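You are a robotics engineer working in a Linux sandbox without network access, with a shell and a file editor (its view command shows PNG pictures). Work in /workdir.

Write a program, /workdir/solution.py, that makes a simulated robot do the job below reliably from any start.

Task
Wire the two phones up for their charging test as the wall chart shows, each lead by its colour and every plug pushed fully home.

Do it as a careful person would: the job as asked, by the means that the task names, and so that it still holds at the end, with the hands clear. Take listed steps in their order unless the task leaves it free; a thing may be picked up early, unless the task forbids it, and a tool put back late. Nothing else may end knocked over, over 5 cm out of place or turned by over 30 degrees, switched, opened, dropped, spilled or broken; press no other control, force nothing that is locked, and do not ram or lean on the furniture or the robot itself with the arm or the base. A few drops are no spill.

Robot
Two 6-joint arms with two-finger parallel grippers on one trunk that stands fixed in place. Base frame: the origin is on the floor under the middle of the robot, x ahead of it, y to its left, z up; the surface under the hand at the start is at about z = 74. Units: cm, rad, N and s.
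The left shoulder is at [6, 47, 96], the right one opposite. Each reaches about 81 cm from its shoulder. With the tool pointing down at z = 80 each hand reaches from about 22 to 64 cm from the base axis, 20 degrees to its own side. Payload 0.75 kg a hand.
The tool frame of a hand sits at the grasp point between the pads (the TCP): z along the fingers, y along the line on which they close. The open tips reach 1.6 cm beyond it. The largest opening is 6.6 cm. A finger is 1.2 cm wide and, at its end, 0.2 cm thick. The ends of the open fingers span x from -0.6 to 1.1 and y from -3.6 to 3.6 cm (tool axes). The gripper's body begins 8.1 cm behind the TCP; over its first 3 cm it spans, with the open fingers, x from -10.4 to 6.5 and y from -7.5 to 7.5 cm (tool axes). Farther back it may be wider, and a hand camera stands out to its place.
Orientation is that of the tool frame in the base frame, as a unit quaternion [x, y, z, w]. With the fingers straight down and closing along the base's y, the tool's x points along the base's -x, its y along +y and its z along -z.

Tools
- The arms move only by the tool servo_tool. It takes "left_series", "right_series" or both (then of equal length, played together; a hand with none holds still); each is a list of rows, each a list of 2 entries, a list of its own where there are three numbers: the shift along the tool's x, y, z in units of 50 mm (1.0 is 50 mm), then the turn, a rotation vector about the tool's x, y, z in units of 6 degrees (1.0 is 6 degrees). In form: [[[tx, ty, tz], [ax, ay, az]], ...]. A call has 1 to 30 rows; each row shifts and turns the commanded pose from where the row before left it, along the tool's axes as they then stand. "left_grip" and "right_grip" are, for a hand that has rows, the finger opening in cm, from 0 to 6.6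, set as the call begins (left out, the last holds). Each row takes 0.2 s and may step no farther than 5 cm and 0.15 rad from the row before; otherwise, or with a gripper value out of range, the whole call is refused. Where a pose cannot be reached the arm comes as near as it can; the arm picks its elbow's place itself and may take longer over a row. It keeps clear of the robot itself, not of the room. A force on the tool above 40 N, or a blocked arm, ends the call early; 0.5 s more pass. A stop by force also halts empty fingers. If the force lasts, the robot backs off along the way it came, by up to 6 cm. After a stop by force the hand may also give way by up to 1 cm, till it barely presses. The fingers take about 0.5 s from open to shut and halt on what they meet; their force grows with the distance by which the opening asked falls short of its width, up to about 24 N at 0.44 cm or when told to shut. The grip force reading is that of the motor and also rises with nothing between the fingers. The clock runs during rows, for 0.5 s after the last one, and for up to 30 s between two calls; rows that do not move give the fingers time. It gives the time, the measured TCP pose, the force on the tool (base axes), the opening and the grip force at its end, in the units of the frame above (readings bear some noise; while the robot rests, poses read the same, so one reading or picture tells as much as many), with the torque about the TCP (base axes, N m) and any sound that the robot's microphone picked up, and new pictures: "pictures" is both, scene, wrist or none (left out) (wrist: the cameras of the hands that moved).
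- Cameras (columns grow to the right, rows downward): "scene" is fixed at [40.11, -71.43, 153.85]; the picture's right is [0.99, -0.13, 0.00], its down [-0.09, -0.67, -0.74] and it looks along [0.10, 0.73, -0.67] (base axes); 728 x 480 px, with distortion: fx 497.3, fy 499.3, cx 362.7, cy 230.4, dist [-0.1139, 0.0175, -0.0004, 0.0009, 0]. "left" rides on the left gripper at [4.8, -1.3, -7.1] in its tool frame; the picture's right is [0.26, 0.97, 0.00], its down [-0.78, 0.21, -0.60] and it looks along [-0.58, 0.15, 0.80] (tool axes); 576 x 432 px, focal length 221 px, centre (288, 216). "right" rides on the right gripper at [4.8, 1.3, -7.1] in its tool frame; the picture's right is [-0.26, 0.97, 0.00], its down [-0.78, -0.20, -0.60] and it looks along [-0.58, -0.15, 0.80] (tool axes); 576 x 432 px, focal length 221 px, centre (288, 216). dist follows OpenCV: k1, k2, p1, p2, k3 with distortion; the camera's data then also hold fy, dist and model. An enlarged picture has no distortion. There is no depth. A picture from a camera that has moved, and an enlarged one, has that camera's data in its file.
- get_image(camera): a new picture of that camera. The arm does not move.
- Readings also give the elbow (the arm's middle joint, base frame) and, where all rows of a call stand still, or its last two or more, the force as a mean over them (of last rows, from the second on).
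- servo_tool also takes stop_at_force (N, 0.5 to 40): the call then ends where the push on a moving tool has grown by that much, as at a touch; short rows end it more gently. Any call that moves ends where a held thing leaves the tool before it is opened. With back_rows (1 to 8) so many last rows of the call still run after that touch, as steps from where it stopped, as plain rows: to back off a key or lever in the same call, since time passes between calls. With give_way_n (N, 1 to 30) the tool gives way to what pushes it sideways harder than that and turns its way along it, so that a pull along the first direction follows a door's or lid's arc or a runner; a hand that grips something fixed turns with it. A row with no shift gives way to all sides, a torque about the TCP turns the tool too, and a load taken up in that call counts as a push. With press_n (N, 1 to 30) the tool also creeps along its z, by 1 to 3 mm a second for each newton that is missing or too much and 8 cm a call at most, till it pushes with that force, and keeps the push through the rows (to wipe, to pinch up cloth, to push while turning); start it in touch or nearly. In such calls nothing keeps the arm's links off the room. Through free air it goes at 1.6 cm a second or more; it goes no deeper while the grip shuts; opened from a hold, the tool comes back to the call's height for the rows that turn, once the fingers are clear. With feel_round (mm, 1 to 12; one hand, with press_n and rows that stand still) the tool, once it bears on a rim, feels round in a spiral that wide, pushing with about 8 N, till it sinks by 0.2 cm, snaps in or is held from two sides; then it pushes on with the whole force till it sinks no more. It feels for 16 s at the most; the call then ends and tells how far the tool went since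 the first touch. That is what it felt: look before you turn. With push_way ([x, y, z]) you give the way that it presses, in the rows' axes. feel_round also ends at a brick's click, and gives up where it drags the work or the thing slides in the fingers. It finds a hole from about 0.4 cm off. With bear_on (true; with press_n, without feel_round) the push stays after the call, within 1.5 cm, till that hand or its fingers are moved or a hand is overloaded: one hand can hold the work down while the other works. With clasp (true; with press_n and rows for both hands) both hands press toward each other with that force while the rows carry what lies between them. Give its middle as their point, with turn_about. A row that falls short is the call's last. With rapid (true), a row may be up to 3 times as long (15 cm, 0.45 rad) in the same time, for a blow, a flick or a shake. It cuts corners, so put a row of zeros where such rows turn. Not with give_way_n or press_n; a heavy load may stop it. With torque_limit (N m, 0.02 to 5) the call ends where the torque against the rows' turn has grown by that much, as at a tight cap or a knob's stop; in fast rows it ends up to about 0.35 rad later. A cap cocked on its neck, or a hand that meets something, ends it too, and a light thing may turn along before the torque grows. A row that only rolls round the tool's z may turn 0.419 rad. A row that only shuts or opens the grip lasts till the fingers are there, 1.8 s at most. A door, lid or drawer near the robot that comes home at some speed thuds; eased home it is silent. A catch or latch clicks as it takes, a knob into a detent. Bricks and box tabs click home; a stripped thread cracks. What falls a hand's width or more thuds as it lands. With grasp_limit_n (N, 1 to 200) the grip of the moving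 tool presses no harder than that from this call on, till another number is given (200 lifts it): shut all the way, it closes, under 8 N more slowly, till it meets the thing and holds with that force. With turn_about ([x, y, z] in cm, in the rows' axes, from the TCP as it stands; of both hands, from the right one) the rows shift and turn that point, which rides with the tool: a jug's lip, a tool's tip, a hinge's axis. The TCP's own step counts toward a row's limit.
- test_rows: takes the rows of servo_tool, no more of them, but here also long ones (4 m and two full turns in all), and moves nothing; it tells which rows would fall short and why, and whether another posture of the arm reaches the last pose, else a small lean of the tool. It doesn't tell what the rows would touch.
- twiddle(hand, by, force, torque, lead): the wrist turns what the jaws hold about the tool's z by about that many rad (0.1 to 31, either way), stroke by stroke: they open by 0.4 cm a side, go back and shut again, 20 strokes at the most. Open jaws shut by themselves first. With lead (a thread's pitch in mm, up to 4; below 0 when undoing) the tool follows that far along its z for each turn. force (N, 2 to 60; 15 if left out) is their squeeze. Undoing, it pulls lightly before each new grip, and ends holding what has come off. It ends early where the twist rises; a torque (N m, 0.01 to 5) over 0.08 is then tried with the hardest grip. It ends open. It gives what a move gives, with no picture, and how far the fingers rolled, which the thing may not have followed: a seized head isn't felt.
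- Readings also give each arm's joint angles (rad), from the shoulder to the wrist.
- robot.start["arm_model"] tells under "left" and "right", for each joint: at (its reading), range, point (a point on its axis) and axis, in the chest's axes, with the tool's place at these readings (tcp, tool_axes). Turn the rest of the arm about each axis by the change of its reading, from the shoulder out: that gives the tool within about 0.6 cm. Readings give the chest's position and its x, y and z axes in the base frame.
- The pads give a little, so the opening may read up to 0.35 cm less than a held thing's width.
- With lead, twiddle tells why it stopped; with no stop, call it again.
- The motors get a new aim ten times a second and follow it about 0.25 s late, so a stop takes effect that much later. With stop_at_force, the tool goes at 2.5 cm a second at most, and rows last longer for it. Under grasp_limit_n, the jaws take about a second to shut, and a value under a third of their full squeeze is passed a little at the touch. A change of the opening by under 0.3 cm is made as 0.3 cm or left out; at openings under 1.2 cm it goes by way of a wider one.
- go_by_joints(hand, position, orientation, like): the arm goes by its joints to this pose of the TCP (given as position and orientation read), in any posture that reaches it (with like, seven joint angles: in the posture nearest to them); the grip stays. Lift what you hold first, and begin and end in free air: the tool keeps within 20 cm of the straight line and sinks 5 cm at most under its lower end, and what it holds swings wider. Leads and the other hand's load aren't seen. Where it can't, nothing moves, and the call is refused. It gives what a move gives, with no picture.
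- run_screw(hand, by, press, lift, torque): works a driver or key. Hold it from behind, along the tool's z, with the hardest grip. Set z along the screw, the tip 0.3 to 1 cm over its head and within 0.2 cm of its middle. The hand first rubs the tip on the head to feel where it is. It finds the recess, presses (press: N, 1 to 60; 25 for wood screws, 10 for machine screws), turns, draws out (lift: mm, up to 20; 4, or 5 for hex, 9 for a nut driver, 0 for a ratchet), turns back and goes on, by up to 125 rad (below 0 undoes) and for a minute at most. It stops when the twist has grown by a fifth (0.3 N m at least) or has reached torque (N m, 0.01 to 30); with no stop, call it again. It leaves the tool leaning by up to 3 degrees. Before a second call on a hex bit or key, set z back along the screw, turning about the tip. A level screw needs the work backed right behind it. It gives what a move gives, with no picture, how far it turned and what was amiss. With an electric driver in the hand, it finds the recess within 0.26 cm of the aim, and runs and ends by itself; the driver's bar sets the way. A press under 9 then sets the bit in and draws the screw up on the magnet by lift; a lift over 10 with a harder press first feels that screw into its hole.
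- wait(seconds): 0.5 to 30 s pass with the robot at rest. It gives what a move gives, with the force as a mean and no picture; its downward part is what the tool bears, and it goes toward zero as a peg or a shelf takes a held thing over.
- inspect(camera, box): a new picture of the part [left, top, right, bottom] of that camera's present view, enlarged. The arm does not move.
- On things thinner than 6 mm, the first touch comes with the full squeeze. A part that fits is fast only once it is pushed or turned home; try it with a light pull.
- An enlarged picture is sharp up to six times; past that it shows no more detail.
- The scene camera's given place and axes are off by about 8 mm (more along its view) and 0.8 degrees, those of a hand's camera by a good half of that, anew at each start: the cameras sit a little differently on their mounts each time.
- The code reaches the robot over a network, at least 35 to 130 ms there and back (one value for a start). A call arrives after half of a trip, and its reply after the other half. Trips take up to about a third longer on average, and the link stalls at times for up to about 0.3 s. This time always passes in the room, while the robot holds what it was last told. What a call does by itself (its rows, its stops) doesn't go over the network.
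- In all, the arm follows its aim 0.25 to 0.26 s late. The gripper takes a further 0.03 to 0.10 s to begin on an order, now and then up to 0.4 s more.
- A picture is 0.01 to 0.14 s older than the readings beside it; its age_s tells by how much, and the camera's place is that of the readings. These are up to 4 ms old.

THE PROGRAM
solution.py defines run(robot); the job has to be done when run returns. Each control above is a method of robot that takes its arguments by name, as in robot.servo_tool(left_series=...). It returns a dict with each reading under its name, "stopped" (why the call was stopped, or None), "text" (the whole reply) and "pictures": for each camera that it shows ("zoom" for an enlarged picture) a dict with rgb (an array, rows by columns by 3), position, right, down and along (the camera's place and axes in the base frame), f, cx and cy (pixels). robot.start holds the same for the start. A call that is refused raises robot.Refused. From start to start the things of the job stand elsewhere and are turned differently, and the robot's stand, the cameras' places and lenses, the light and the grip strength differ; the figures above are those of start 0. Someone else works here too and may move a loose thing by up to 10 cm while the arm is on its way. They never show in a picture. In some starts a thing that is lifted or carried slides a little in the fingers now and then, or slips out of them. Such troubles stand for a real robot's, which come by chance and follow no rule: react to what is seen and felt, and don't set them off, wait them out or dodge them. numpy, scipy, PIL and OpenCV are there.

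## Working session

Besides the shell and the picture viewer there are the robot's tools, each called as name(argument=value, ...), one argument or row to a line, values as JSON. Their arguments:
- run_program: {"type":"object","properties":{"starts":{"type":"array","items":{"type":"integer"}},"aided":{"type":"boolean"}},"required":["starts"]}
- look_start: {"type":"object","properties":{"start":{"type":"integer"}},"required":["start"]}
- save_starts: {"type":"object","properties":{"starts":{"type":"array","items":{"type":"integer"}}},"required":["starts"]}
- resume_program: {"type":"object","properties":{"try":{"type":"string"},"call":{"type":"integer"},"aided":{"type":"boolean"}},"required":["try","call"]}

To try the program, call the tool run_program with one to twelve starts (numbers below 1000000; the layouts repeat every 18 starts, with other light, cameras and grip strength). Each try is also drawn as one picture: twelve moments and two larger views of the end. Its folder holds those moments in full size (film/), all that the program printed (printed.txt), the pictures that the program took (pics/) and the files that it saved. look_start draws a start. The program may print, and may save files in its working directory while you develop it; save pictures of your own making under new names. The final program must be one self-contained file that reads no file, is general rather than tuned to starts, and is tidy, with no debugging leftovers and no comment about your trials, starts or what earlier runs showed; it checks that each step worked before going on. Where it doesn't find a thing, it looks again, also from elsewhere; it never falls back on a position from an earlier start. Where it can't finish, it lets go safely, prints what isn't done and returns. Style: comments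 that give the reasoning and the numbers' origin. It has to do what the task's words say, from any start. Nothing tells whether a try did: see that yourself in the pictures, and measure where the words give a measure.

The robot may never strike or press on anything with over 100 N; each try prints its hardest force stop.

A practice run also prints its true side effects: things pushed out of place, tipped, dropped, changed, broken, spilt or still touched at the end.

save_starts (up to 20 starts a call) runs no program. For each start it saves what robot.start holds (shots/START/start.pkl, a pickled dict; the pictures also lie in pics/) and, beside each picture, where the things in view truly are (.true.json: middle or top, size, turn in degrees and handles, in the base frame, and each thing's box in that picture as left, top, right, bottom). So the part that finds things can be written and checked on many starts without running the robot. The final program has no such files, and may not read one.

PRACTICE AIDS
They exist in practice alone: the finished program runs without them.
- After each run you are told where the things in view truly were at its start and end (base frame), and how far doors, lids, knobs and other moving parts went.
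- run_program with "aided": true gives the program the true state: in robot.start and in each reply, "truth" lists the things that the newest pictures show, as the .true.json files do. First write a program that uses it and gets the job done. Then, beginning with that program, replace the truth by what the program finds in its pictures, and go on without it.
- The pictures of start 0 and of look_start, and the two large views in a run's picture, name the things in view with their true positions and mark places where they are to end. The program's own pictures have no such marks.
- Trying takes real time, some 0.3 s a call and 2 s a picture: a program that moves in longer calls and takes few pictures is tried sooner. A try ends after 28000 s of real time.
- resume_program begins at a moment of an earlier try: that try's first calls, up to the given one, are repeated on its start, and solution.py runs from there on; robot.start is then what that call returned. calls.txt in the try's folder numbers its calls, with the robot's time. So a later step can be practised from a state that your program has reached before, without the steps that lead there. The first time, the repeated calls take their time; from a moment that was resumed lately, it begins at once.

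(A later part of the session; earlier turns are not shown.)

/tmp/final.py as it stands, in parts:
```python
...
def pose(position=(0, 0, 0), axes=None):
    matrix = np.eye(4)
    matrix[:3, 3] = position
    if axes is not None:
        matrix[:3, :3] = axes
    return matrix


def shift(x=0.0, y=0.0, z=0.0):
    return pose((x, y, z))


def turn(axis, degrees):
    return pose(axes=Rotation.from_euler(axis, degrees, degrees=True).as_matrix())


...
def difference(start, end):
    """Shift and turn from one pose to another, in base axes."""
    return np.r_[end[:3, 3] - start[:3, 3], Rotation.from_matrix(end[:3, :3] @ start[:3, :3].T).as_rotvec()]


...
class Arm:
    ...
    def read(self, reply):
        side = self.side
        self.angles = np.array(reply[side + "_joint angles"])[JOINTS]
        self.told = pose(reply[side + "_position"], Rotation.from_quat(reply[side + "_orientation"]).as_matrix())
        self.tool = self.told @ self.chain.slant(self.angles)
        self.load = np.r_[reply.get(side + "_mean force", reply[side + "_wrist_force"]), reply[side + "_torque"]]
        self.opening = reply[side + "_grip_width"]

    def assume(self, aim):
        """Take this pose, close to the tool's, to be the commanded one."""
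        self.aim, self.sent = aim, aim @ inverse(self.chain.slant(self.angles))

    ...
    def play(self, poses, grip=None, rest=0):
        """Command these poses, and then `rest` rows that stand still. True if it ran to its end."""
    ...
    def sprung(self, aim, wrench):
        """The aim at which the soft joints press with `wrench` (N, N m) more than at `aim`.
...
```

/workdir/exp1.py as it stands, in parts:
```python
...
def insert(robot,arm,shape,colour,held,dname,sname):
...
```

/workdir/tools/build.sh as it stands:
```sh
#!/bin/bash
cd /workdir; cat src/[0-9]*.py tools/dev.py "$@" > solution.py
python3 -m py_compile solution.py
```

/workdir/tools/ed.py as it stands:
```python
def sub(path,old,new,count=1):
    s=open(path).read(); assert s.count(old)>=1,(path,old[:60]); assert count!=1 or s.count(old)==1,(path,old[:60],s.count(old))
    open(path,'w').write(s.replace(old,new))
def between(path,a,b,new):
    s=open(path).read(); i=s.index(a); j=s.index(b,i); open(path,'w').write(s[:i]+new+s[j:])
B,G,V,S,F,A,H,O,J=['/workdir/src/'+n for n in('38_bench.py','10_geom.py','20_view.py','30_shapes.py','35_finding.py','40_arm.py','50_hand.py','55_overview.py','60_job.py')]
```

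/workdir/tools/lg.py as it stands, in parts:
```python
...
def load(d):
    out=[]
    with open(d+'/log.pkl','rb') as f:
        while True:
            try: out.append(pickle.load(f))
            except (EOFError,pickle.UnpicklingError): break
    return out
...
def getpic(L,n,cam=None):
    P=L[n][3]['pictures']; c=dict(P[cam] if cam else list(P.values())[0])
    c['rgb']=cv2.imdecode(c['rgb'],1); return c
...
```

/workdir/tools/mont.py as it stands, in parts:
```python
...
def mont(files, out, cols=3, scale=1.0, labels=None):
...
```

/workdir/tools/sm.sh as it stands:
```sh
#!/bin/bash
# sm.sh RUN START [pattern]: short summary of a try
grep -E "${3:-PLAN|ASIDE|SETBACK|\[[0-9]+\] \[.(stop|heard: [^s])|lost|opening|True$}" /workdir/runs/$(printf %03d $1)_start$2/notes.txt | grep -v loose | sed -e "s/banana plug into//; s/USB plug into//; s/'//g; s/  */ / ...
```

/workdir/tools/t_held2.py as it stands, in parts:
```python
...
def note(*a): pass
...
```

```bash
cd /workdir; cat > /tmp/e.py <<'EOF'
exec(open('tools/ed.py').read())
between(A,'''        # In free air the tool stays within''','''        return True

    def move''','''        # In free air the tool stays within 3 cm of its aim. If not, the reckoning of the aim has slipped.
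        if np.linalg.norm(self.load[:3]) < 7 and np.linalg.norm(difference(self.tool, self.aim)[:3]) > 3.0:
            pulling = self.sprung(self.tool, -self.load)
            if np.linalg.norm(difference(pulling, self.aim)[:3]) > 3.0:
                note(self, "RESYNC", difference(pulling, self.aim)[:3])  #dev
                self.assume(pulling)
''')
EOF
python3 /tmp/e.py; cat > exp8.py <<'EOF'
COUNT={}
def nth(key,*ns):
    COUNT[key]=COUNT.get(key,0)+1; return COUNT[key] in ns
def drop(hand,why):
    note(hand,'INJECT drop',why); hand.play([],grip=3.2,rest=3); hand.play([],grip=0,rest=4)
def wrap(cls,name,before):
    old=getattr(cls,name)
    def new(self,*a,**k):
        before(self,*a); return old(self,*a,**k)
    setattr(cls,name,new)
def _see_socket(hand,end,reach,*a):
    if reach==2.0:
        if nth('lookout',2): drop(hand,'at lookout')
        if COUNT['lookout']==6:
            note(hand,'INJECT device'); end.device.pose=end.device.pose@shift(2,5)@turn('z',8)
def _grasp(hand,end,plug,*a):
    if nth('grasp',5):
        note(hand,'INJECT plug'); plug[:3,3]+=(-3,5,0)
def _sweep(hand,end,across):
    if nth('sweep',6): drop(hand,'before socket')
def _put(hand,end,plug):
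    if hand.opening>.5 and nth('put',1): drop(hand,'aside')
def _slide(hand,end):
    if nth('put_in',2,9):
        note(hand,'INJECT slide'); hand.held=hand.held@shift(-1.8)@turn('y',7)@shift(1.8+.3,0,.15)
wrap(Hand,'see_socket',_see_socket); wrap(Hand,'grasp',_grasp); wrap(Hand,'sweep',_sweep); wrap(Hand,'put_down',_put); wrap(Hand,'put_in',_slide)
EOF
bash tools/build.sh exp8.py
```

```text
(no output)
```

run_program(
  starts=[39,31,518,520],
  aided=true,
)

```text
start 39: the program ran to its end; ended at 1301 s after 788 calls; force stops 1, the hardest at 40 N; side effects: none; picture: runs/041_start39/film.png
truly, at the start (base frame, cm): red lead middle [32.9, 20.5, 74.3]; red banana plug middle [45.3, 21.3, 74.5], turned -105.0 degrees; red banana plug middle [43.2, 13.6, 74.5], turned -105.0 degrees; black lead middle [26.1, 30.7, 74.3]; black banana plug middle [38.0, 34.4, 74.5], turned -91.0 degrees; black banana plug middle [37.8, 26.4, 74.5], turned -91.0 degrees; blue lead middle [31.0, -5.9, 74.2]; blue wide usb plug middle [42.4, -1.9, 74.5], turned -90.0 degrees; blue small usb plug middle [42.4, -9.9, 74.4], turned -90.0 degrees; white lead middle [28.3, -17.2, 74.2]; white wide usb plug middle [40.1, -14.4, 74.5], turned -96.0 degrees; white small usb plug middle [39.2, -22.4, 74.4], turned -96.0 degrees; bench supply middle [61.7, 30.6, 81.5], turned -83.0 degrees; charge meter middle [60.5, 9.2, 78.8], turned -88.0 degrees; phone holder middle [58.5, -14.9, 76.3], turned -86.0 degrees
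truly, at the end (base frame, cm): red lead middle [37.1, 21.1, 75.2]; red banana plug middle [51.6, 26.3, 78.0], turned -83.0 degrees; red banana plug middle [42.7, 7.9, 74.7], turned -126.0 degrees; black lead middle [40.3, 23.6, 76.1]; black banana plug middle [50.9, 32.2, 78.0], turned -83.0 degrees; black banana plug middle [52.2, 16.4, 78.0], turned -88.0 degrees; blue lead middle [41.2, -9.6, 76.0]; blue wide usb plug middle [52.4, 1.4, 78.0], turned -87.0 degrees; blue small usb plug middle [50.0, -21.0, 78.0], turned -87.0 degrees; white lead middle [35.8, -6.9, 75.2]; white wide usb plug middle [43.8, 2.0, 74.5], turned -71.0 degrees; white small usb plug middle [49.3, -10.0, 78.0], turned -87.0 degrees; bench supply middle [61.8, 30.6, 81.5], turned -83.0 degrees
Not done: red banana plug into meter PLUS: a cord is caught in the fingers.
Not done: white wide USB plug into meter OUT A: the plug is not to be seen.

start 31: the program ran to its end; ended at 1153 s after 698 calls; force stops 0; side effects: none; picture: runs/041_start31/film.png
truly, at the start (base frame, cm): red lead middle [31.0, -2.3, 74.3]; red banana plug middle [42.2, 3.4, 74.5], turned -82.0 degrees; red banana plug middle [43.2, -4.4, 74.5], turned -80.0 degrees; black lead middle [31.0, 24.7, 74.3]; black banana plug middle [42.8, 28.7, 74.5], turned -90.0 degrees; black banana plug middle [42.8, 20.7, 74.5], turned -90.0 degrees; blue lead middle [27.5, -11.9, 74.3]; blue wide usb plug middle [38.3, -3.9, 74.5], turned -62.0 degrees; blue small usb plug middle [38.0, -12.1, 74.4], turned -68.0 degrees; white lead middle [30.3, -25.1, 74.2]; white wide usb plug middle [42.4, -25.8, 74.5], turned -113.0 degrees; white small usb plug middle [39.3, -33.2, 74.4], turned -113.0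 degrees; charge meter middle [58.0, 0.5, 78.8], turned -90.0 degrees; bench supply middle [65.9, 19.6, 81.5], turned -86.0 degrees; phone holder middle [56.7, -23.3, 76.3], turned -91.0 degrees
truly, at the end (base frame, cm): red lead middle [41.6, 11.2, 76.0]; red banana plug middle [55.6, 15.8, 78.0], turned -86.0 degrees; red banana plug middle [50.0, 3.5, 78.0], turned -90.0 degrees; black lead middle [41.4, 16.1, 76.0]; black banana plug middle [55.1, 21.8, 78.0], turned -86.0 degrees; black banana plug middle [50.0, 8.0, 78.0], turned -90.0 degrees; blue lead middle [38.5, -17.3, 76.0]; blue wide usb plug middle [49.7, -7.0, 78.0], turned -90.0 degrees; blue small usb plug middle [47.6, -28.6, 78.0], turned -91.0 degrees; white lead middle [38.0, -8.9, 76.0]; white wide usb plug middle [49.7, -2.3, 78.0], turned -89.0 degrees; white small usb plug middle [47.8, -17.7, 78.0], turned -90.0 degrees; phone holder middle [56.7, -23.3, 76.3], turned -91.0 degrees

start 518: the program ran to its end; ended at 1119 s after 715 calls; force stops 0; side effects: none; picture: runs/041_start518/film.png
truly, at the start (base frame, cm): red lead middle [37.8, 15.5, 74.3]; red banana plug middle [49.5, 19.9, 74.5], turned -88.0 degrees; red banana plug middle [49.7, 11.9, 74.5], turned -88.0 degrees; black lead middle [28.6, 23.4, 74.2]; black banana plug middle [41.2, 24.3, 74.5], turned -104.0 degrees; black banana plug middle [39.0, 16.7, 74.6], turned -103.0 degrees; blue lead middle [32.1, 2.6, 74.2]; blue wide usb plug middle [43.5, 6.6, 74.5], turned -90.0 degrees; blue small usb plug middle [43.5, -1.4, 74.4], turned -90.0 degrees; white lead middle [34.5, -13.7, 74.2]; white wide usb plug middle [46.2, -10.8, 74.5], turned -95.0 degrees; white small usb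 plug middle [45.5, -18.7, 74.4], turned -95.0 degrees; charge meter middle [62.6, 11.8, 78.8], turned -86.0 degrees; bench supply middle [67.5, 30.4, 81.5], turned -91.0 degrees
truly, at the end (base frame, cm): red lead middle [44.3, 21.1, 76.0]; red banana plug middle [56.8, 27.6, 78.0], turned -91.0 degrees; red banana plug middle [54.4, 14.2, 78.0], turned -86.0 degrees; black lead middle [44.3, 27.0, 76.1]; black banana plug middle [57.0, 33.6, 78.0], turned -91.0 degrees; black banana plug middle [54.1, 18.6, 78.0], turned -86.0 degrees; blue lead middle [43.6, -7.4, 76.0]; blue wide usb plug middle [54.9, 3.6, 78.0], turned -85.0 degrees; white lead middle [43.0, 1.4, 76.0]; white wide usb plug middle [54.5, 8.4, 78.0], turned -86.0 degrees; white small usb plug middle [52.3, -8.3, 78.0], turned -90.0 degrees

start 520: the program ran to its end; ended at 2097 s after 1192 calls; force stops 0; side effects: none; picture: runs/041_start520/film.png
truly, at the start (base frame, cm): red lead middle [29.9, 0.9, 74.4]; red banana plug middle [36.8, 10.1, 74.5], turned -63.0 degrees; red banana plug middle [43.3, 3.5, 74.5], turned -63.0 degrees; black lead middle [30.2, 22.8, 74.3]; black banana plug middle [41.4, 28.3, 74.5], turned -82.0 degrees; black banana plug middle [42.5, 20.4, 74.5], turned -82.0 degrees; blue lead middle [26.6, -3.0, 74.3]; blue wide usb plug middle [38.7, -4.1, 74.6], turned -112.0 degrees; blue small usb plug middle [35.3, -11.2, 74.4], turned -114.0 degrees; white lead middle [34.5, -20.6, 74.2]; white wide usb plug middle [46.6, -20.7, 74.5], turned -110.0 degrees; white small usb plug middle [43.9, -28.2, 74.4], turned -110.0 degrees; bench supply middle [60.9, 20.6, 81.5], turned -89.0 degrees; charge meter middle [58.0, 0.7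, 78.8], turned -100.0 degrees
truly, at the end (base frame, cm): red lead middle [39.7, 8.9, 76.0]; red banana plug middle [50.4, 17.4, 78.0], turned -89.0 degrees; red banana plug middle [50.7, 5.0, 78.0], turned -100.0 degrees; black lead middle [41.1, 16.8, 76.2]; black banana plug middle [51.5, 9.5, 78.0], turned -100.0 degrees; black banana plug middle [50.3, 23.4, 78.0], turned -89.0 degrees; blue lead middle [41.0, -15.7, 76.4]; blue wide usb plug middle [48.6, -5.2, 78.0], turned -100.0 degrees; blue small usb plug middle [52.3, -28.4, 78.0], turned -98.0 degrees; white lead middle [42.0, -5.7, 76.4]; white wide usb plug middle [49.4, -0.6, 78.0], turned -101.0 degrees; white small usb plug middle [53.7, -17.4, 78.0], turned -99.0 degrees; bench supply middle [60.9, 20.6, 81.5], turned -89.0 degrees
```

```bash
cd /workdir; bash tools/sm.sh 41 39 'INJECT|SETBACK|MISS|stop|pop|lost|opening|thud|no plug|RESYNC|PLAN|ASIDE|DRAW|OPTIONS|TANGLE' | cut -c1-170
```

```text
55 R OPTIONS [(blue, meter, 0)]
55 R PLAN blue wide meter OUT B 0.4 left 46 0 0.53
109 R OPTIONS [(white, meter, 0)]
109 R PLAN white wide meter OUT A 0.0 None 0 0 0.92
109 R ASIDE white wide meter OUT A [ 41.84 -14.14 74.48] [ 0. 0. -5.4] [38. 3. 74.48] [0. 0. 2.7] 64 False
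120 R INJECT drop aside
132 R OPTIONS [(white, meter, 0)]
132 R PLAN white wide meter OUT A 0.0 None 0 0 0.92
132 R ASIDE white wide meter OUT A [ 41.95 -14. 74.48] [ 0. 0. -5.7] [38. 3. 74.48] [0. 0. 2.7] 64 False
154 R OPTIONS [(white, meter, 0)]
154 R PLAN white wide meter OUT A 0.85 left 52 0 0.92
165 L INJECT drop at lookout
 [166] [heard: thud]
167 L opening 0.0
169 L SETBACK white wide meter OUT A the plug is not in the fingers
188 R OPTIONS []
198 L OPTIONS [(red, meter, 0), (red, supply, 1), (black, supply, 0), (black, meter, 1)]
198 L PLAN red meter PLUS 0.84 left 46 0 0.87
198 L INJECT plug
200 L no plug
200 L SETBACK red meter PLUS the plug is not where it was
216 L OPTIONS [(red, meter, 0), (red, supply, 1), (black, supply, 0), (black, meter, 1)]
216 L PLAN black supply MINUS 0.44 left 58 0 0.88
229 L INJECT slide
262 L OPTIONS [(red, meter, 1), (red, supply, 1), (black, meter, 3)]
274 R OPTIONS []
274 L ASIDE black meter MINUS [41.48 23.71 74.55] [ 0. 0. -19.5] [43. 19. 74.55] [0. 0. 2.6] 82 True
282 L opening 1.22
284 L SETBACK black meter MINUS a cord is caught in the fingers
299 L OPTIONS [(red, meter, 1), (red, supply, 1), (black, meter, 3)]
311 R OPTIONS []
311 L ASIDE black meter MINUS [41.9 23.21 74.55] [ 0. 0. -26.9] [40. 20. 74.55] [0. 0. 2.6] 82 True
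339 L OPTIONS [(red, meter, 0), (red, supply, 0), (black, meter, 1)]
339 L PLAN red supply PLUS 0.52 left 52 0 0.95
384 L OPTIONS [(red, meter, 2), (black, meter, 1)]
395 R OPTIONS [(blue, holder, 1)]
395 R ASIDE white small holder white phone [ 40.35 -22.37 74.41] [ 0. 0. -64.1] [ 37. -24. 74.41] [0. 0. 4.6] 64 False
416 R OPTIONS [(blue, holder, 0)]
416 R PLAN blue small holder blue phone 0.98 right 58 0 0.97
455 R OPTIONS [(white, holder, 0)]
455 R PLAN white small holder white phone 0.98 right 58 0 0.97
465 R INJECT device
466 - socket lost 0.28 30
470 L SETBACK white small holder white phone the device is not where it was
483 R OPTIONS [(white, holder, 0)]
490 L OPTIONS [(red, meter, 2), (black, meter, 1)]
490 R PLAN white small holder white phone 0.75 right 46 0 0.97
533 L OPTIONS [(red, meter, 2), (black, meter, 1)]
533 L ASIDE red meter PLUS [44.33 13.78 74.55] [ 0. 0. -16.] [44. 10. 74.55] [0. 0. 3.] 82 True
544 L opening 1.32
546 L SETBACK red meter PLUS a cord is caught in the fingers
558 L OPTIONS [(red, meter, 2), (black, meter, 0)]
558 L PLAN black meter MINUS 0.62 left 70 0 0.8
567 L opening 1.22
569 L SETBACK black meter MINUS a cord is caught in the fingers
581 L OPTIONS [(red, meter, 2), (black, meter, 2)]
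581 L DRAW red meter PLUS [44.31 11.72 74.55] [ 0. 0. -41.2] [-4.7 0. 1.21] [ 0. 162. 0.]
 [588] [stopped in row 1 (left hand): the force on the tool passed its limit at 40 N (the readings are from after the ]
589 L opening 1.16
591 L SETBACK red meter PLUS a cord is caught in the fingers
603 L OPTIONS [(red, meter, 2), (black, meter, 2)]
603 L ASIDE black meter MINUS [41.38 13.65 74.55] [ 0. 0. -43.6] [40. 11. 74.55] [0. 0. 2.6] 82 True
627 L OPTIONS [(red, meter, 2), (black, meter, 0)]
627 L PLAN black meter MINUS 0.73 left 70 0 0.8
649 L INJECT drop before socket
652 L opening 0.0
659 L SETBACK black meter MINUS the plug is not in the fingers
671 L OPTIONS [(red, meter, 2), (black, meter, 0)]
671 L PLAN black meter MINUS 0.74 left 46 0 0.8
721 L OPTIONS [(red, meter, 2)]
721 L ASIDE red meter PLUS [43.62 7.94 74.55] [ 0. 0. -34.6] [40. 6. 74.55] [0. 0. 2.6] 82 True
723 L no plug
723 L SETBACK red meter PLUS the plug is not where it was
734 L OPTIONS [(red, meter, 2)]
734 L ASIDE red meter PLUS [43.67 7.96 74.55] [ 0. 0. -34.6] [40. 6. 74.55] [0. 0. 2.7] 82 True
736 L no plug
736 L SETBACK red meter PLUS the plug is not where it was
747 L OPTIONS [(red, meter, 2)]
747 L DRAW red meter PLUS [43.64 7.96 74.55] [ 0. 0. -34.6] [-5.2 0. 1.21] [ 0. 146. 0.]
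749 L no plug
752 L opening 0.4
754 L SETBACK red meter PLUS a cord is caught in the fingers
```

View /workdir/runs/041_start39/film.png

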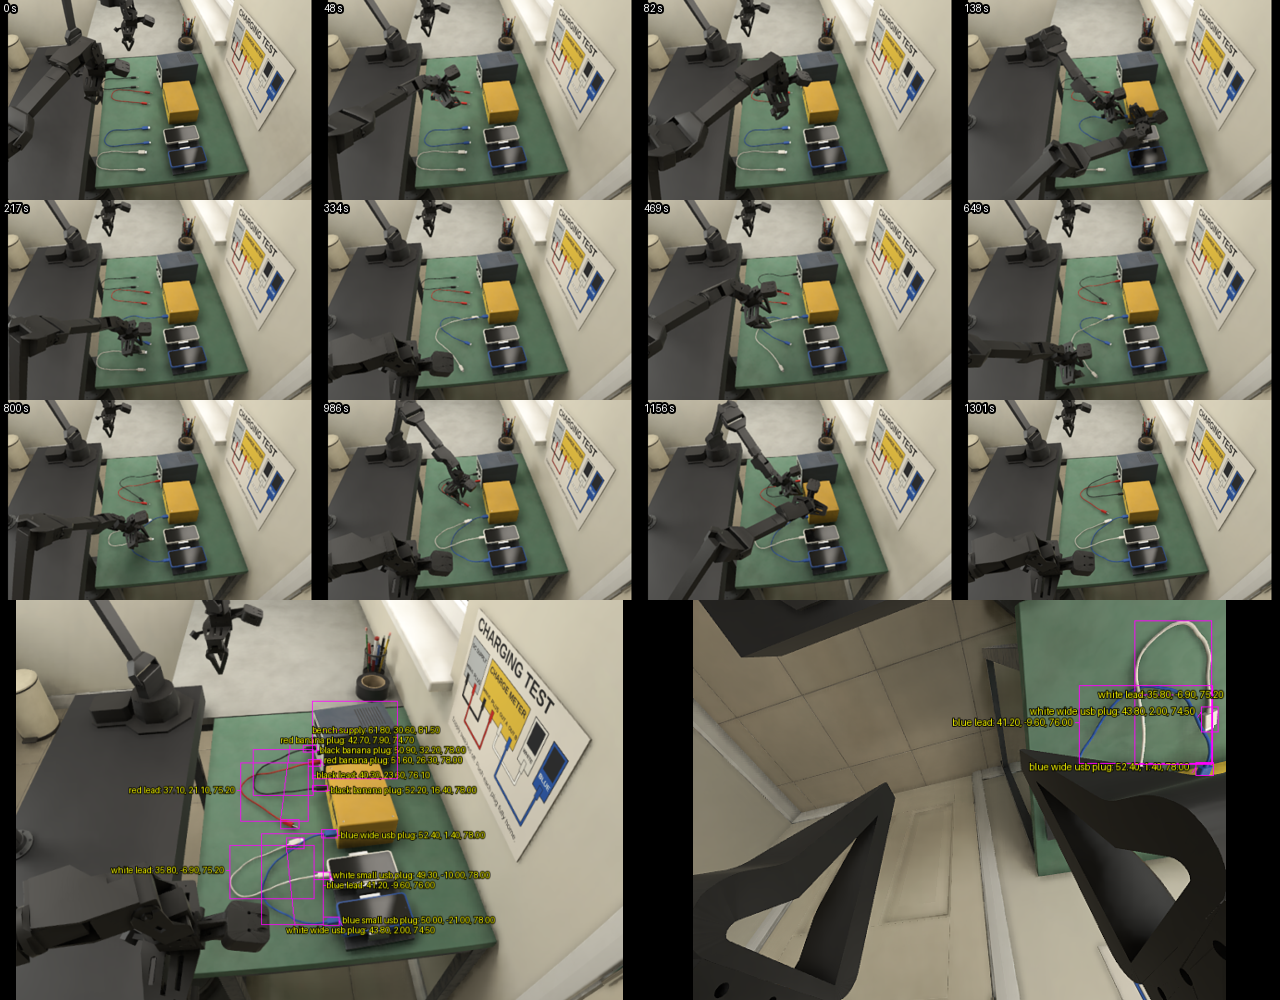

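```bash
cd /workdir; awk '($1>=170 && $1<=190)||($1>=720 && $1<=755)' runs/041_start39/notes.txt | cut -c1-180; python3 - <<'EOF'
import sys,os; sys.path.insert(0,'tools'); from mont import mont; from lg import *
r='041_start39'; L=load('runs/'+r); ims=[];lab=[]
for n in list(range(176,189))+[721,723,736,749]:
    if L[n][1]!='servo_tool':
        f=f'runs/{r}/dbg/{n:04d}.jpg'
        ims.append(f if os.path.exists(f) else getpic(L,n)['rgb']); lab.append(f'{n}')
mont(ims[:16],'view/a.png',4,0.6,lab[:16])
EOF
```

```text
173 - spot meter [53.82  9.74 73.73] [0.2 0.1 3. ] 0.95 187
173 - spot holder [ 50.96 -15.03  74.18] [0.1 0.9 4.3] 0.89 197
176 - spot supply [52.13 30.21 74.21] [ 0.1 -0.7  8. ] 0.9 139
180 R loose black banana [38.82 27.39 74.14] [ 1.6  0.4 -0.2] [0.98] 98 False False True
181 R loose blue small USB [ 44.25 -10.07  74.39] [  1.1  -0.1 -27.8] [1.0, 0.42] 101 False False True
182 R loose red banana [46.39 21.74 74.5 ] [  0.   -0.2 -14.5] [1.0] 102 True False True
183 R loose red banana [44.37 14.04 74.41] [  0.   -0.  -14.4] [0.99] 101 True False True
184 R loose white small USB [ 40.36 -22.36  74.65] [ -1.2   0.5 -64.1] [1.0, 0.4] 97 False False True
185 R loose white small USB [47.54  3.76 76.31] [-0.3  0.1  3.2] [0.36, 0.33] 28 True False True
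188 R loose white small USB [48.37  3.32 77.62] [-2.4  2.   5. ] [0.71, 0.42] 70 True False True
188 R OPTIONS []
720 L loose red banana [43.62  7.94 74.95] [  4.1  -2.9 -34.5] [0.84] 84 False False True
721 L loose white wide USB [45.24  2.93 74.5 ] [ 0.1 -0.3 19.6] [1.0, 0.75] 104 False False True
721 L OPTIONS [('red', 'meter', 2)]
721 L ASIDE red banana plug into meter PLUS [43.62  7.94 74.55] [  0.    0.  -34.6] [40.    6.   74.55] [0.  0.  2.6] 82 True
723 L plug [43.59  8.   74.76] [ -1.4   1.4 -33. ] off [-0.03  0.06  0.21] 0.46 46
723 L no plug
723 L SETBACK red banana plug into meter PLUS the plug is not where it was
726 - spot supply [52.11 30.2  74.2 ] [ 0.2 -0.6  8. ] 1.0 114
726 - spot meter [53.85  9.74 73.86] [-0.1 -0.1  2.7] 0.97 172
729 - spot holder [ 50.97 -15.09  74.23] [0.6 0.9 4.9] 0.89 151
733 L loose red banana [43.67  7.96 74.83] [  3.5  -2.3 -34.6] [0.84] 83 False False True
734 L loose white wide USB [45.28  2.96 74.46] [ 0.  -0.1 19.4] [1.0, 0.77] 104 False False True
734 L OPTIONS [('red', 'meter', 2)]
734 L ASIDE red banana plug into meter PLUS [43.67  7.96 74.55] [  0.    0.  -34.6] [40.    6.   74.55] [0.  0.  2.7] 82 True
736 L plug [43.61  8.01 74.79] [ -1.5   1.5 -33. ] off [-0.06  0.05  0.24] 0.46 46
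736 L no plug
736 L SETBACK red banana plug into meter PLUS the plug is not where it was
739 - spot supply [52.11 30.2  74.2 ] [ 0.3 -0.7  8.1] 1.0 112
739 - spot meter [53.8   9.75 73.91] [-0.  -0.2  2.7] 0.96 166
742 - spot holder [ 50.97 -15.1   74.24] [0.6 0.9 4.9] 0.89 151
746 L loose red banana [43.64  7.96 74.99] [  3.2  -2.6 -34.5] [0.83] 83 False False True
747 L loose white wide USB [45.27  2.91 74.47] [-0.  -0.  19.4] [1.0, 0.76] 104 False False True
747 L OPTIONS [('red', 'meter', 2)]
747 L DRAW red banana plug into meter PLUS [43.64  7.96 74.55] [  0.    0.  -34.6] [-5.2   0.    1.21] [  0. 146.   0.]
749 L plug [43.62  7.75 74.54] [ -0.1   2.2 -35.1] off [-0.02 -0.21 -0.01] 0.43 38
749 L no plug
750 L take [0.02 0.66 2.45] [0.02 0.73 2.44] [0.1 0.1 0.8] [-1.59  2.34  2.79]
751 L take [0.18 0.04 0.31] [0.18 0.03 0.31] [ 0.1 -0.  -0.2] [-5.5   6.54  8.93]
752 L opening 0.4
754 L SETBACK red banana plug into meter PLUS a cord is caught in the fingers
```

View /workdir/view/a.png

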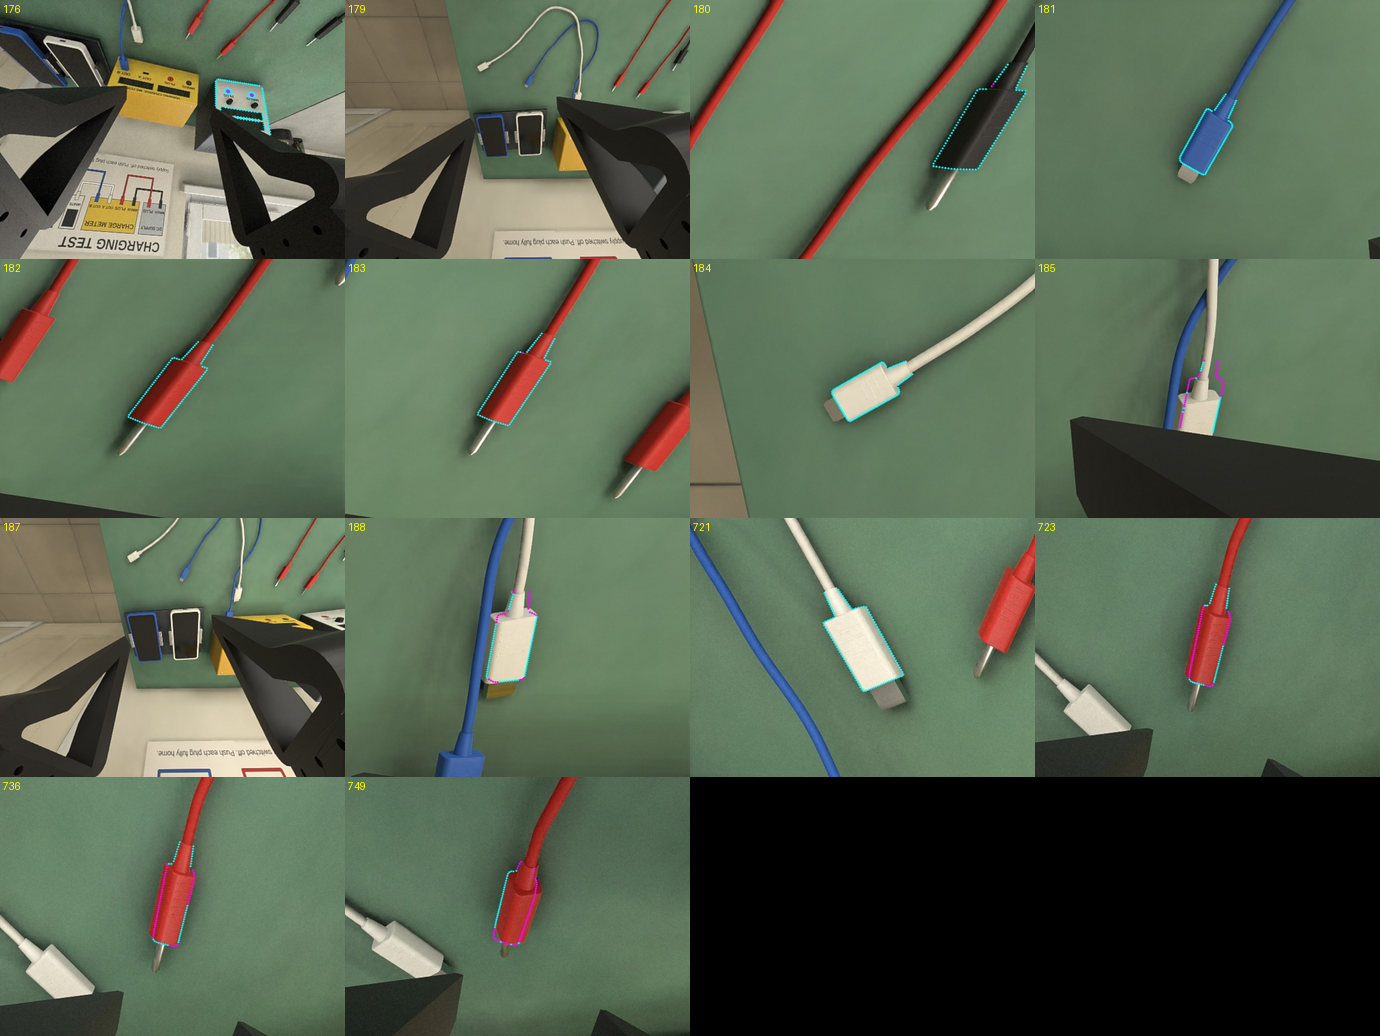

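```bash
cd /workdir; awk '($1>=274 && $1<=284)||($1>=533 && $1<=591)' runs/041_start39/notes.txt | grep -v spot | cut -c1-180; python3 - <<'EOF'
import sys,os; sys.path.insert(0,'tools'); from mont import mont; from lg import *
r='041_start39'; L=load('runs/'+r); ims=[];lab=[]
for n in [276,278,280,530,535,539,541,543,555,560,564,566,578,583,600,605]:
    while L[n][1]=='servo_tool': n+=1
    f=f'runs/{r}/dbg/{n:04d}.jpg'
    ims.append(f if os.path.exists(f) else getpic(L,n)['rgb']); lab.append(f'{n}')
mont(ims[:16],'view/a.png',4,0.6,lab[:16])
EOF
```

```text
274 R loose white small USB [48.56  3.72 76.82] [-2.   3.4  6.6] [0.64, 0.39] 63 True False True
274 R OPTIONS []
274 L ASIDE black banana plug into meter MINUS [41.48 23.71 74.55] [  0.    0.  -19.5] [43.   19.   74.55] [0.  0.  2.6] 82 True
277 L plug [41.39 23.7  74.48] [  2.2  -0.6 -19.7] off [-0.09 -0.01 -0.07] 0.86 87
279 L plug [41.33 23.65 74.71] [ -1.8   0.2 -19.9] off [-0.03 -0.05  0.16] 0.96 94
279 L take [0.59 0.31 2.47] [0.59 0.31 2.49] [-0.3 -0.6  0.1] [1.11 0.02 1.82]
281 L plug [41.33 23.67 74.77] [ -1.2  -0.5 -20.1] off [-0.    0.02  0.07] 0.97 92
281 L take [-0.03 -0.1   0.05] [-0.03 -0.09  0.04] [-0.1  0.4  0.5] [ 0.84 -0.03  1.55]
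282 L opening 1.22
284 L SETBACK black banana plug into meter MINUS a cord is caught in the fingers
533 L loose white wide USB [45.25  2.94 74.5 ] [ 0.1 -0.3 19.5] [1.0, 0.76] 104 False False True
533 L OPTIONS [('red', 'meter', 2), ('black', 'meter', 1)]
533 L ASIDE red banana plug into meter PLUS [44.33 13.78 74.55] [  0.   0. -16.] [44.   10.   74.55] [0. 0. 3.] 82 True
535 L plug [44.24 13.88 74.62] [  0.4   0.4 -15.7] off [-0.09  0.1   0.07] 1.0 99
537 L plug [44.2  13.83 74.76] [  0.6  -0.4 -15.7] off [-0.04 -0.04  0.14] 1.0 98
537 L take [0.69 0.14 2.49] [0.69 0.14 2.49] [-0.3  0.   0. ] [ 0.6  -0.29  1.64]
539 L plug [44.24 13.88 74.79] [  1.2  -1.1 -15.7] off [0.03 0.05 0.03] 0.99 96
539 L take [-0.13  0.03  0.3 ] [-0.13  0.03  0.27] [ 0.2  0.8 -0.3] [-2.02  2.18  5.77]
541 L plug [44.22 13.8  74.82] [  0.4  -0.4 -16.8] off [-0.02 -0.08  0.03] 0.9 85
541 L take [-0.02  0.04 -0.34] [-0.02  0.1  -0.32] [ 0.  -0.6  1.7] [-0.08  0.64  2.38]
543 L plug [44.25 13.8  74.84] [  0.5  -1.2 -17. ] off [0.03 0.   0.02] 0.98 94
543 L take [-0.04 -0.02 -0.  ] [-0.04 -0.02 -0.05] [ 0.3  1.3 -0.1] [-0.56  0.85  1.51]
544 L opening 1.32
546 L SETBACK red banana plug into meter PLUS a cord is caught in the fingers
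556 L loose black banana [41.71 14.98 73.97] [ -2.8   1.8 -35.3] [0.94] 96 True False True
557 L loose red banana [44.3 12.6 74.5] [ -0.    0.5 -28.7] [0.9] 91 True False True
558 L loose white wide USB [45.25  2.93 74.52] [ 0.2 -0.4 19.6] [1.0, 0.75] 104 False False True
558 L OPTIONS [('red', 'meter', 2), ('black', 'meter', 0)]
558 L PLAN black banana plug into meter MINUS 0.62 left 70 0 0.8
560 L plug [41.46 15.17 74.7 ] [ -0.9   0.6 -35.3] off [-0.25  0.19  0.15] 0.9 86
562 L plug [41.5  15.16 74.76] [ -0.6   0.1 -35.3] off [ 0.04 -0.01  0.07] 0.92 87
562 L take [0.43 0.32 2.65] [0.43 0.31 2.66] [ 0.2 -0.4 -0. ] [ 1.12 -0.23  1.88]
564 L plug [41.58 15.16 74.77] [ -0.1   0.2 -35. ] off [0.07 0.   0.01] 0.9 82
564 L take [-0.59  0.02  0.06] [-0.58  0.01  0.03] [ 0.2  0.7 -0.2] [-5.83  6.38 10.36]
566 L plug [41.59 15.16 74.76] [ -0.6  -0.5 -36.6] off [ 0.01  0.   -0.01] 0.91 82
566 L take [-0.18 -0.1   0.12] [-0.17 -0.04  0.09] [-0.   0.9  1.8] [-6.22  6.67  8.99]
567 L opening 1.22
569 L SETBACK black banana plug into meter MINUS a cord is caught in the fingers
579 L loose black banana [42.17 14.88 73.88] [ -0.6   1.1 -39.7] [0.98] 100 True False True
580 L loose red banana [44.31 11.72 74.54] [  0.2   0.1 -41.2] [1.0] 99 True False True
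581 L loose white wide USB [45.26  2.93 74.51] [ 0.1 -0.3 19.5] [1.0, 0.79] 104 False False True
581 L OPTIONS [('red', 'meter', 2), ('black', 'meter', 2)]
581 L DRAW red banana plug into meter PLUS [44.31 11.72 74.55] [  0.    0.  -41.2] [-4.7   0.    1.21] [  0. 162.   0.]
583 L plug [44.14 11.81 74.66] [ -0.6  -0.6 -41. ] off [-0.17  0.09  0.11] 1.0 94
584 L take [0.53 0.3  2.76] [0.52 0.29 2.82] [ 0.  -0.6 -0.1] [ 0.93 -0.36  1.61]
585 L take [-0.74 -0.05  0.17] [-0.73 -0.06  0.09] [ 0.3  1.  -0.1] [-8.67  9.13 15.58]
586 L take [0.11 0.16 0.21] [0.11 0.18 0.21] [-0.3 -0.1  0.2] [-7.76  8.35 11.46]
589 L opening 1.16
591 L SETBACK red banana plug into meter PLUS a cord is caught in the fingers
```

View /workdir/view/a.png

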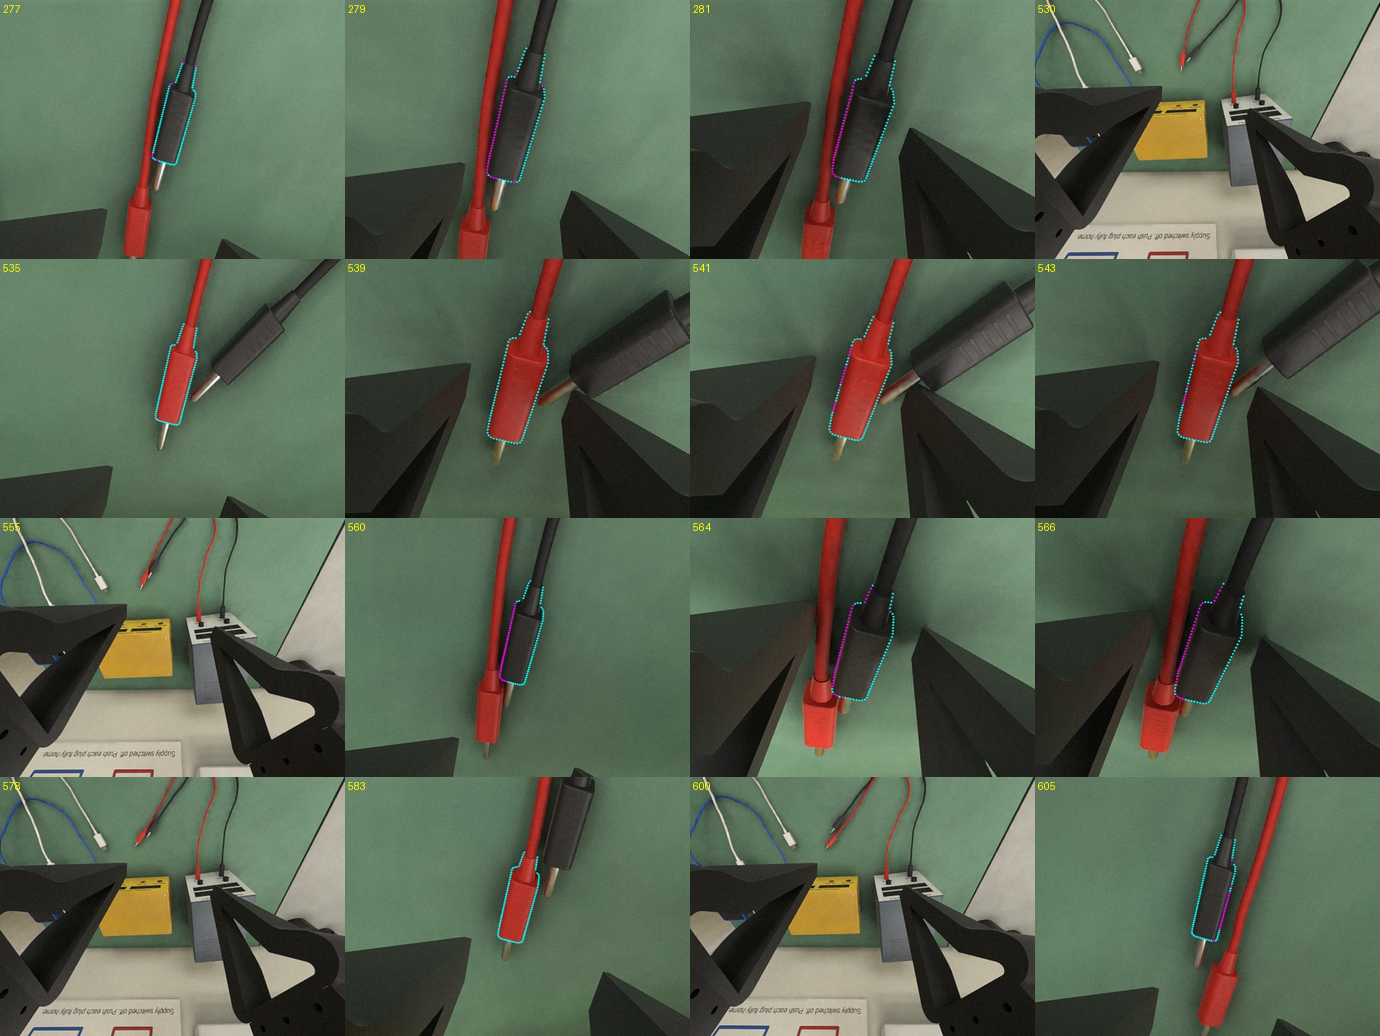

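```bash
cd /workdir; for s in 31 518 520; do echo == $s; bash tools/sm.sh 41 $s 'INJECT|SETBACK|MISS|stop|pop|lost|opening|thud|no plug|RESYNC|PLAN|ASIDE|DRAW|TANGLE' | cut -c1-130; done; grep -h -A6 DRAW runs/03*/notes.txt | grep -E 'DRAW|opening' | cut -c1-100; python3 - <<'EOF'
import sys,os; sys.path.insert(0,'tools'); from lg import *
L=load('runs/041_start39')
for n in (188,274,395,533):
    print(n,[t for t in L[n][3].get('truth') or [] if 'white wide' in t['name']])
EOF
```

```text
== 31
64 L TANGLE -1.01 [(np.int64(2), np.float64(35.499999999999815)), (np.int64(1), np.float64(20.19999999999996))]
64 R ASIDE blue wide meter OUT B [39.72 -2.84 74.48] [ 0. 0. 29.7] [40. -8. 74.48] [0. 0. 0.5] 82 True
77 R INJECT drop aside
94 L TANGLE 0.25 [(np.int64(2), np.float64(31.299999999999855)), (np.int64(1), np.float64(19.14999999999997))]
94 R ASIDE blue wide meter OUT B [36.82 -4.59 74.48] [ 0. 0. 21.7] [42. -8. 74.48] [0. 0. 0.5] 82 True
117 L PLAN red supply PLUS 0.88 left 46 0 0.88
162 L PLAN red meter PLUS 0.91 left 58 0 0.92
173 L INJECT drop at lookout
 [174] [heard: thud]
175 L opening 0.0
177 L SETBACK red meter PLUS the plug is not in the fingers
191 L PLAN black meter MINUS 0.89 left 52 0 0.89
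191 L INJECT plug
195 L no plug
197 L no plug
199 L no plug
200 L opening 0.0
202 L SETBACK black meter MINUS the fingers have missed the plug
224 L PLAN red meter PLUS 0.82 left 64 -15 0.92
245 L INJECT slide
286 L PLAN black meter MINUS 0.89 left 52 0 0.89
336 L PLAN black supply MINUS 0.95 left 52 0 0.95
381 R PLAN blue wide meter OUT B 0.89 right 52 0 0.89
392 R INJECT device
406 - socket lost 0.46 37
415 L SETBACK blue wide meter OUT B the device is not where it was
428 R PLAN blue wide meter OUT B 0.89 right 52 0 0.89
448 R INJECT drop before socket
451 R opening 0.0
458 L SETBACK blue wide meter OUT B the plug is not in the fingers
471 R PLAN blue wide meter OUT B 0.85 right 58 0 0.89
520 R PLAN white wide meter OUT A 0.7 right 46 0 0.7
570 R ASIDE white small holder white phone [ 40.62 -30.22 74.41] [ 0. 0. -65.9] [ 39. -33. 74.41] [0. 0. 0.1] 64 False
588 R PLAN blue small holder blue phone 0.88 right 46 0 0.88
601 R INJECT slide
629 R PLAN white small holder white phone 0.98 right 58 0 0.97
== 518
57 R TANGLE 10.54 [(np.int64(0), np.float64(39.09999999999978)), (np.int64(1), np.float64(24.54999999999992))]
57 R PLAN blue wide meter OUT B 0.29 left 40 0 0.29
114 R PLAN white wide meter OUT A 0.0 None 0 0 0.76
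114 R ASIDE white wide meter OUT A [ 47.86 -10.8 74.48] [ 0. 0. -5.] [40. 6. 74.48] [0. 0. 4.8] 64 False
125 R INJECT drop aside
137 R PLAN white wide meter OUT A 0.0 None 0 0 0.76
137 R ASIDE white wide meter OUT A [ 47.86 -10.72 74.48] [ 0. 0. -5.6] [40. 6. 74.48] [0. 0. 4.8] 64 False
158 R PLAN white wide meter OUT A 0.61 left 52 0 0.76
169 L INJECT drop at lookout
 [170] [heard: thud]
171 L opening 0.0
173 L SETBACK white wide meter OUT A the plug is not in the fingers
210 L PLAN black supply MINUS 0.59 left 52 15 0.77
210 L INJECT plug
212 L no plug
212 L SETBACK black supply MINUS the plug is not where it was
248 L PLAN black supply MINUS 0.59 left 52 15 0.77
262 L INJECT slide
308 R PLAN white wide meter OUT A 0.57 left 40 0 0.75
368 R ASIDE white small holder white phone [ 46.63 -18.93 74.41] [ 0. 0. -58.6] [ 44. -24. 74.41] [0. 0. 0.4] 64 False
388 R PLAN blue small holder blue phone 0.67 right 58 0 0.97
428 R PLAN white small holder white phone 0.8 right 40 0 0.97
438 R INJECT device
439 - socket lost 0.15 19
443 L SETBACK white small holder white phone the device is not where it was
464 R PLAN white small holder white phone 0.98 right 58 0 0.97
511 L PLAN red supply PLUS 0.8 left 40 0 0.8
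527 L INJECT drop before socket
530 L opening 0.0
533 L SETBACK red supply PLUS the plug is not in the fingers
545 L PLAN black meter MINUS 0.78 left 58 0 0.78
593 L PLAN red meter PLUS 0.85 left 58 0 0.87
641 L PLAN red supply PLUS 0.8 left 40 0 0.8
654 L INJECT slide
== 520
55 R TANGLE 8.57 [(np.int64(2), np.float64(33.84999999999983)), (np.int64(2), np.float64(25.149999999999913))]
55 L ASIDE blue wide meter OUT B [40.33 -4.4 74.48] [ 0. 0. -22.1] [43. 8. 74.48] [ 0. 0. -10.1] 64 False
65 L INJECT drop aside
79 R PLAN blue wide meter OUT B 0.75 right 58 0 0.81
136 L PLAN red meter PLUS 0.69 left 64 0 0.92
148 L INJECT drop at lookout
 [149] [heard: thud]
150 L opening 0.0
152 L SETBACK red meter PLUS the plug is not in the fingers
167 L PLAN red supply PLUS 0.95 left 52 0 0.95
179 L INJECT slide
211 L PLAN black meter MINUS 0.91 left 58 0 0.91
211 L INJECT plug
272 R PLAN white wide meter OUT A 0.42 right 46 0 0.93
330 L ASIDE black supply MINUS [43.59 21.05 74.55] [ 0. 0. 64.1] [41. 23. 74.55] [0. 0. 0.9] 82 True
338 L no plug
340 L no plug
342 L SETBACK black supply MINUS the plug has been pushed aside
363 L PLAN black supply MINUS 0.64 left 40 0 0.95
368 L no plug
370 L no plug
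375 L INJECT device
376 - socket lost 0.08 10
380 L SETBACK black supply MINUS the device is not where it was
401 L PLAN red meter PLUS 0.0 None 0 0 0.92
401 L DRAW red meter PLUS [48.74 1.3 74.55] [ 0. 0. -21.6] [-5.2 0. 1.21] [ 0. 146. 0.]
426 R ASIDE white small holder white phone [ 44.01 -25.07 74.41] [ 0. 0. -54.8] [ 44. -32. 74.41] [ 0. 0. -6.7] 64 False
445 R PLAN blue small holder blue phone 0.98 right 58 0 0.97
496 L PLAN black supply MINUS 0.95 left 52 0 0.95
512 L INJECT drop before socket
515 L opening 0.0
518 L SETBACK black supply MINUS the plug is not in the fingers
538 L PLAN black supply MINUS 0.95 left 52 0 0.95
543 L no plug
545 L no plug
546 L opening 1.2
548 L SETBACK black supply MINUS a cord is caught in the fingers
567 L ASIDE red meter PLUS [ 38.6 -11.71 74.55] [ 0. 0. -77.3] [39. 6. 74.55] [ 0. 0. -10.1] 64 True
597 L PLAN red meter PLUS 0.92 left 58 0 0.92
605 L opening 1.06
607 L SETBACK red meter PLUS a cord is caught in the fingers
624 R ASIDE white small holder white phone [ 38.77 -13.35 74.41] [ 0. 0. -49.7] [ 43. -16. 74.41] [ 0. 0. -6.9] 82 True
645 R PLAN white small holder white phone 0.98 right 58 0 0.97
689 L ASIDE red meter PLUS [37.44 1.81 74.55] [ 0. 0. 66.6] [39. 6. 74.55] [ 0. 0. -10.1] 82 True
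691 L no plug
691 L SETBACK red meter PLUS the plug is not where it was
707 R DRAW red meter PLUS [37.41 1.9 74.55] [ 0. 0. 66.9] [-5.2 0. 1.21] [ 0. 146. 0.]
710 R no plug
713 R opening 0.45
715 L SETBACK red meter PLUS a cord is caught in the fingers
732 L ASIDE red meter PLUS [37.3 1.69 74.55] [ 0. 0. 66.9] [39. 6. 74.55] [ 0. 0. -10.1] 82 True
 [747] [heard: pop]
755 L PLAN red meter PLUS 0.92 left 58 0 0.92
761 L no plug
804 L ASIDE black supply MINUS [47.22 24.02 74.55] [ 0. 0. 30.4] [42. 24. 74.55] [0. 0. 0.7] 64 True
822 L PLAN black supply MINUS 0.95 left 52 0 0.95
826 L no plug
828 L no plug
834 L INJECT slide
899 R PLAN white small holder white phone 0.0 None 0 0 0.97
899 L SETBACK white small holder white phone the plug cannot be reached
908 R PLAN white small holder white phone 0.0 None 0 0 0.97
908 R DRAW white small holder white phone [50.12 -8.74 74.41] [ 0. 0. -27.1] [-8.8 0. 1.36] [ 0. 146. 0.]
 [915] [heard: pop]
921 R PLAN white small holder white phone 0.0 None 0 0 0.97
921 R DRAW white small holder white phone [45.4 -6.46 74.41] [ 0. 0. -10.3] [-4.8 0. 1.36] [ 0. 146. 0.]
934 R PLAN white small holder white phone 0.98 right 58 0 0.97
1011 R ASIDE blue wide meter OUT B [41.35 -6.03 74.48] [ 0. 0. 125.5] [ 39. -16. 74.48] [ 0. 0. -10.2] 82 True
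1027 R PLAN blue wide meter OUT B 0.81 right 46 0 0.81
1030 L SETBACK blue wide meter OUT B the arm was held up on its way to the plug
1040 R PLAN blue wide meter OUT B 0.79 right 46 0 0.79
1043 L SETBACK blue wide meter OUT B the arm was held up on its way to the plug
1053 R DRAW blue wide meter OUT B [ 42.12 -14.34 74.48] [ 0. 0. -0.4] [-5.1 0. 1.28] [ 0. 146. 0.]
1065 R PLAN blue wide meter OUT B 0.79 right 46 0 0.79
1068 L SETBACK blue wide meter OUT B the arm was held up on its way to the plug
1078 R PLAN blue wide meter OUT B 0.79 right 46 0 0.79
1081 L SETBACK blue wide meter OUT B the arm was held up on its way to the plug
1091 R DRAW blue wide meter OUT B [ 36.94 -13.06 74.48] [ 0. 0. 25.9] [-5.1 0. 1.28] [ 0. 146. 0.]
1107 R PLAN blue wide meter OUT B 0.4 right 76 0 0.79
566 R DRAW white small USB plug into holder white phone [ 41.43 -36.46  74.41] [  0.    0.  -66.9] [
492 R DRAW white small USB plug into holder white phone [ 41.66 -35.89  74.41] [  0.    0.  -89.7] [
504 R DRAW white small USB plug into holder white phone [ 41.64 -35.85  74.41] [  0.    0.  -89.7] [
516 R DRAW white small USB plug into holder white phone [ 41.64 -35.86  74.41] [  0.    0.  -89.7] [
204 L DRAW red banana plug into supply PLUS [46.88  1.58 74.55] [ 0.   0.  -1.2] [-5.2   0.    1.21]
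312 L DRAW black banana plug into meter MINUS [47.01 15.96 74.55] [ 0.  0. 23.] [-5.2   0.    1.21] 
188 [{'name': 'white wide usb plug', 'centre': [47.4, 3.7, 74.8], 'size': [1.7, 1.0, 4.5], 'yaw': -81.0, 'tilt': 78, 'foot_top_z': [73.8, 75.7]}]
274 [{'name': 'white wide usb plug', 'centre': [47.4, 3.7, 74.8], 'size': [1.7, 1.0, 4.5], 'yaw': -81.0, 'tilt': 78, 'foot_top_z': [73.8, 75.7]}]
395 [{'name': 'white wide usb plug', 'centre': [47.4, 3.7, 74.8], 'size': [1.7, 1.0, 4.5], 'yaw': -81.0, 'tilt': 78, 'foot_top_z': [73.8, 75.7]}]
533 [{'name': 'white wide usb plug', 'centre': [43.8, 2.0, 74.5], 'size': [1.7, 1.0, 4.5], 'yaw': -71.0, 'tilt': 90, 'foot_top_z': [74.0, 75.0]}]
```

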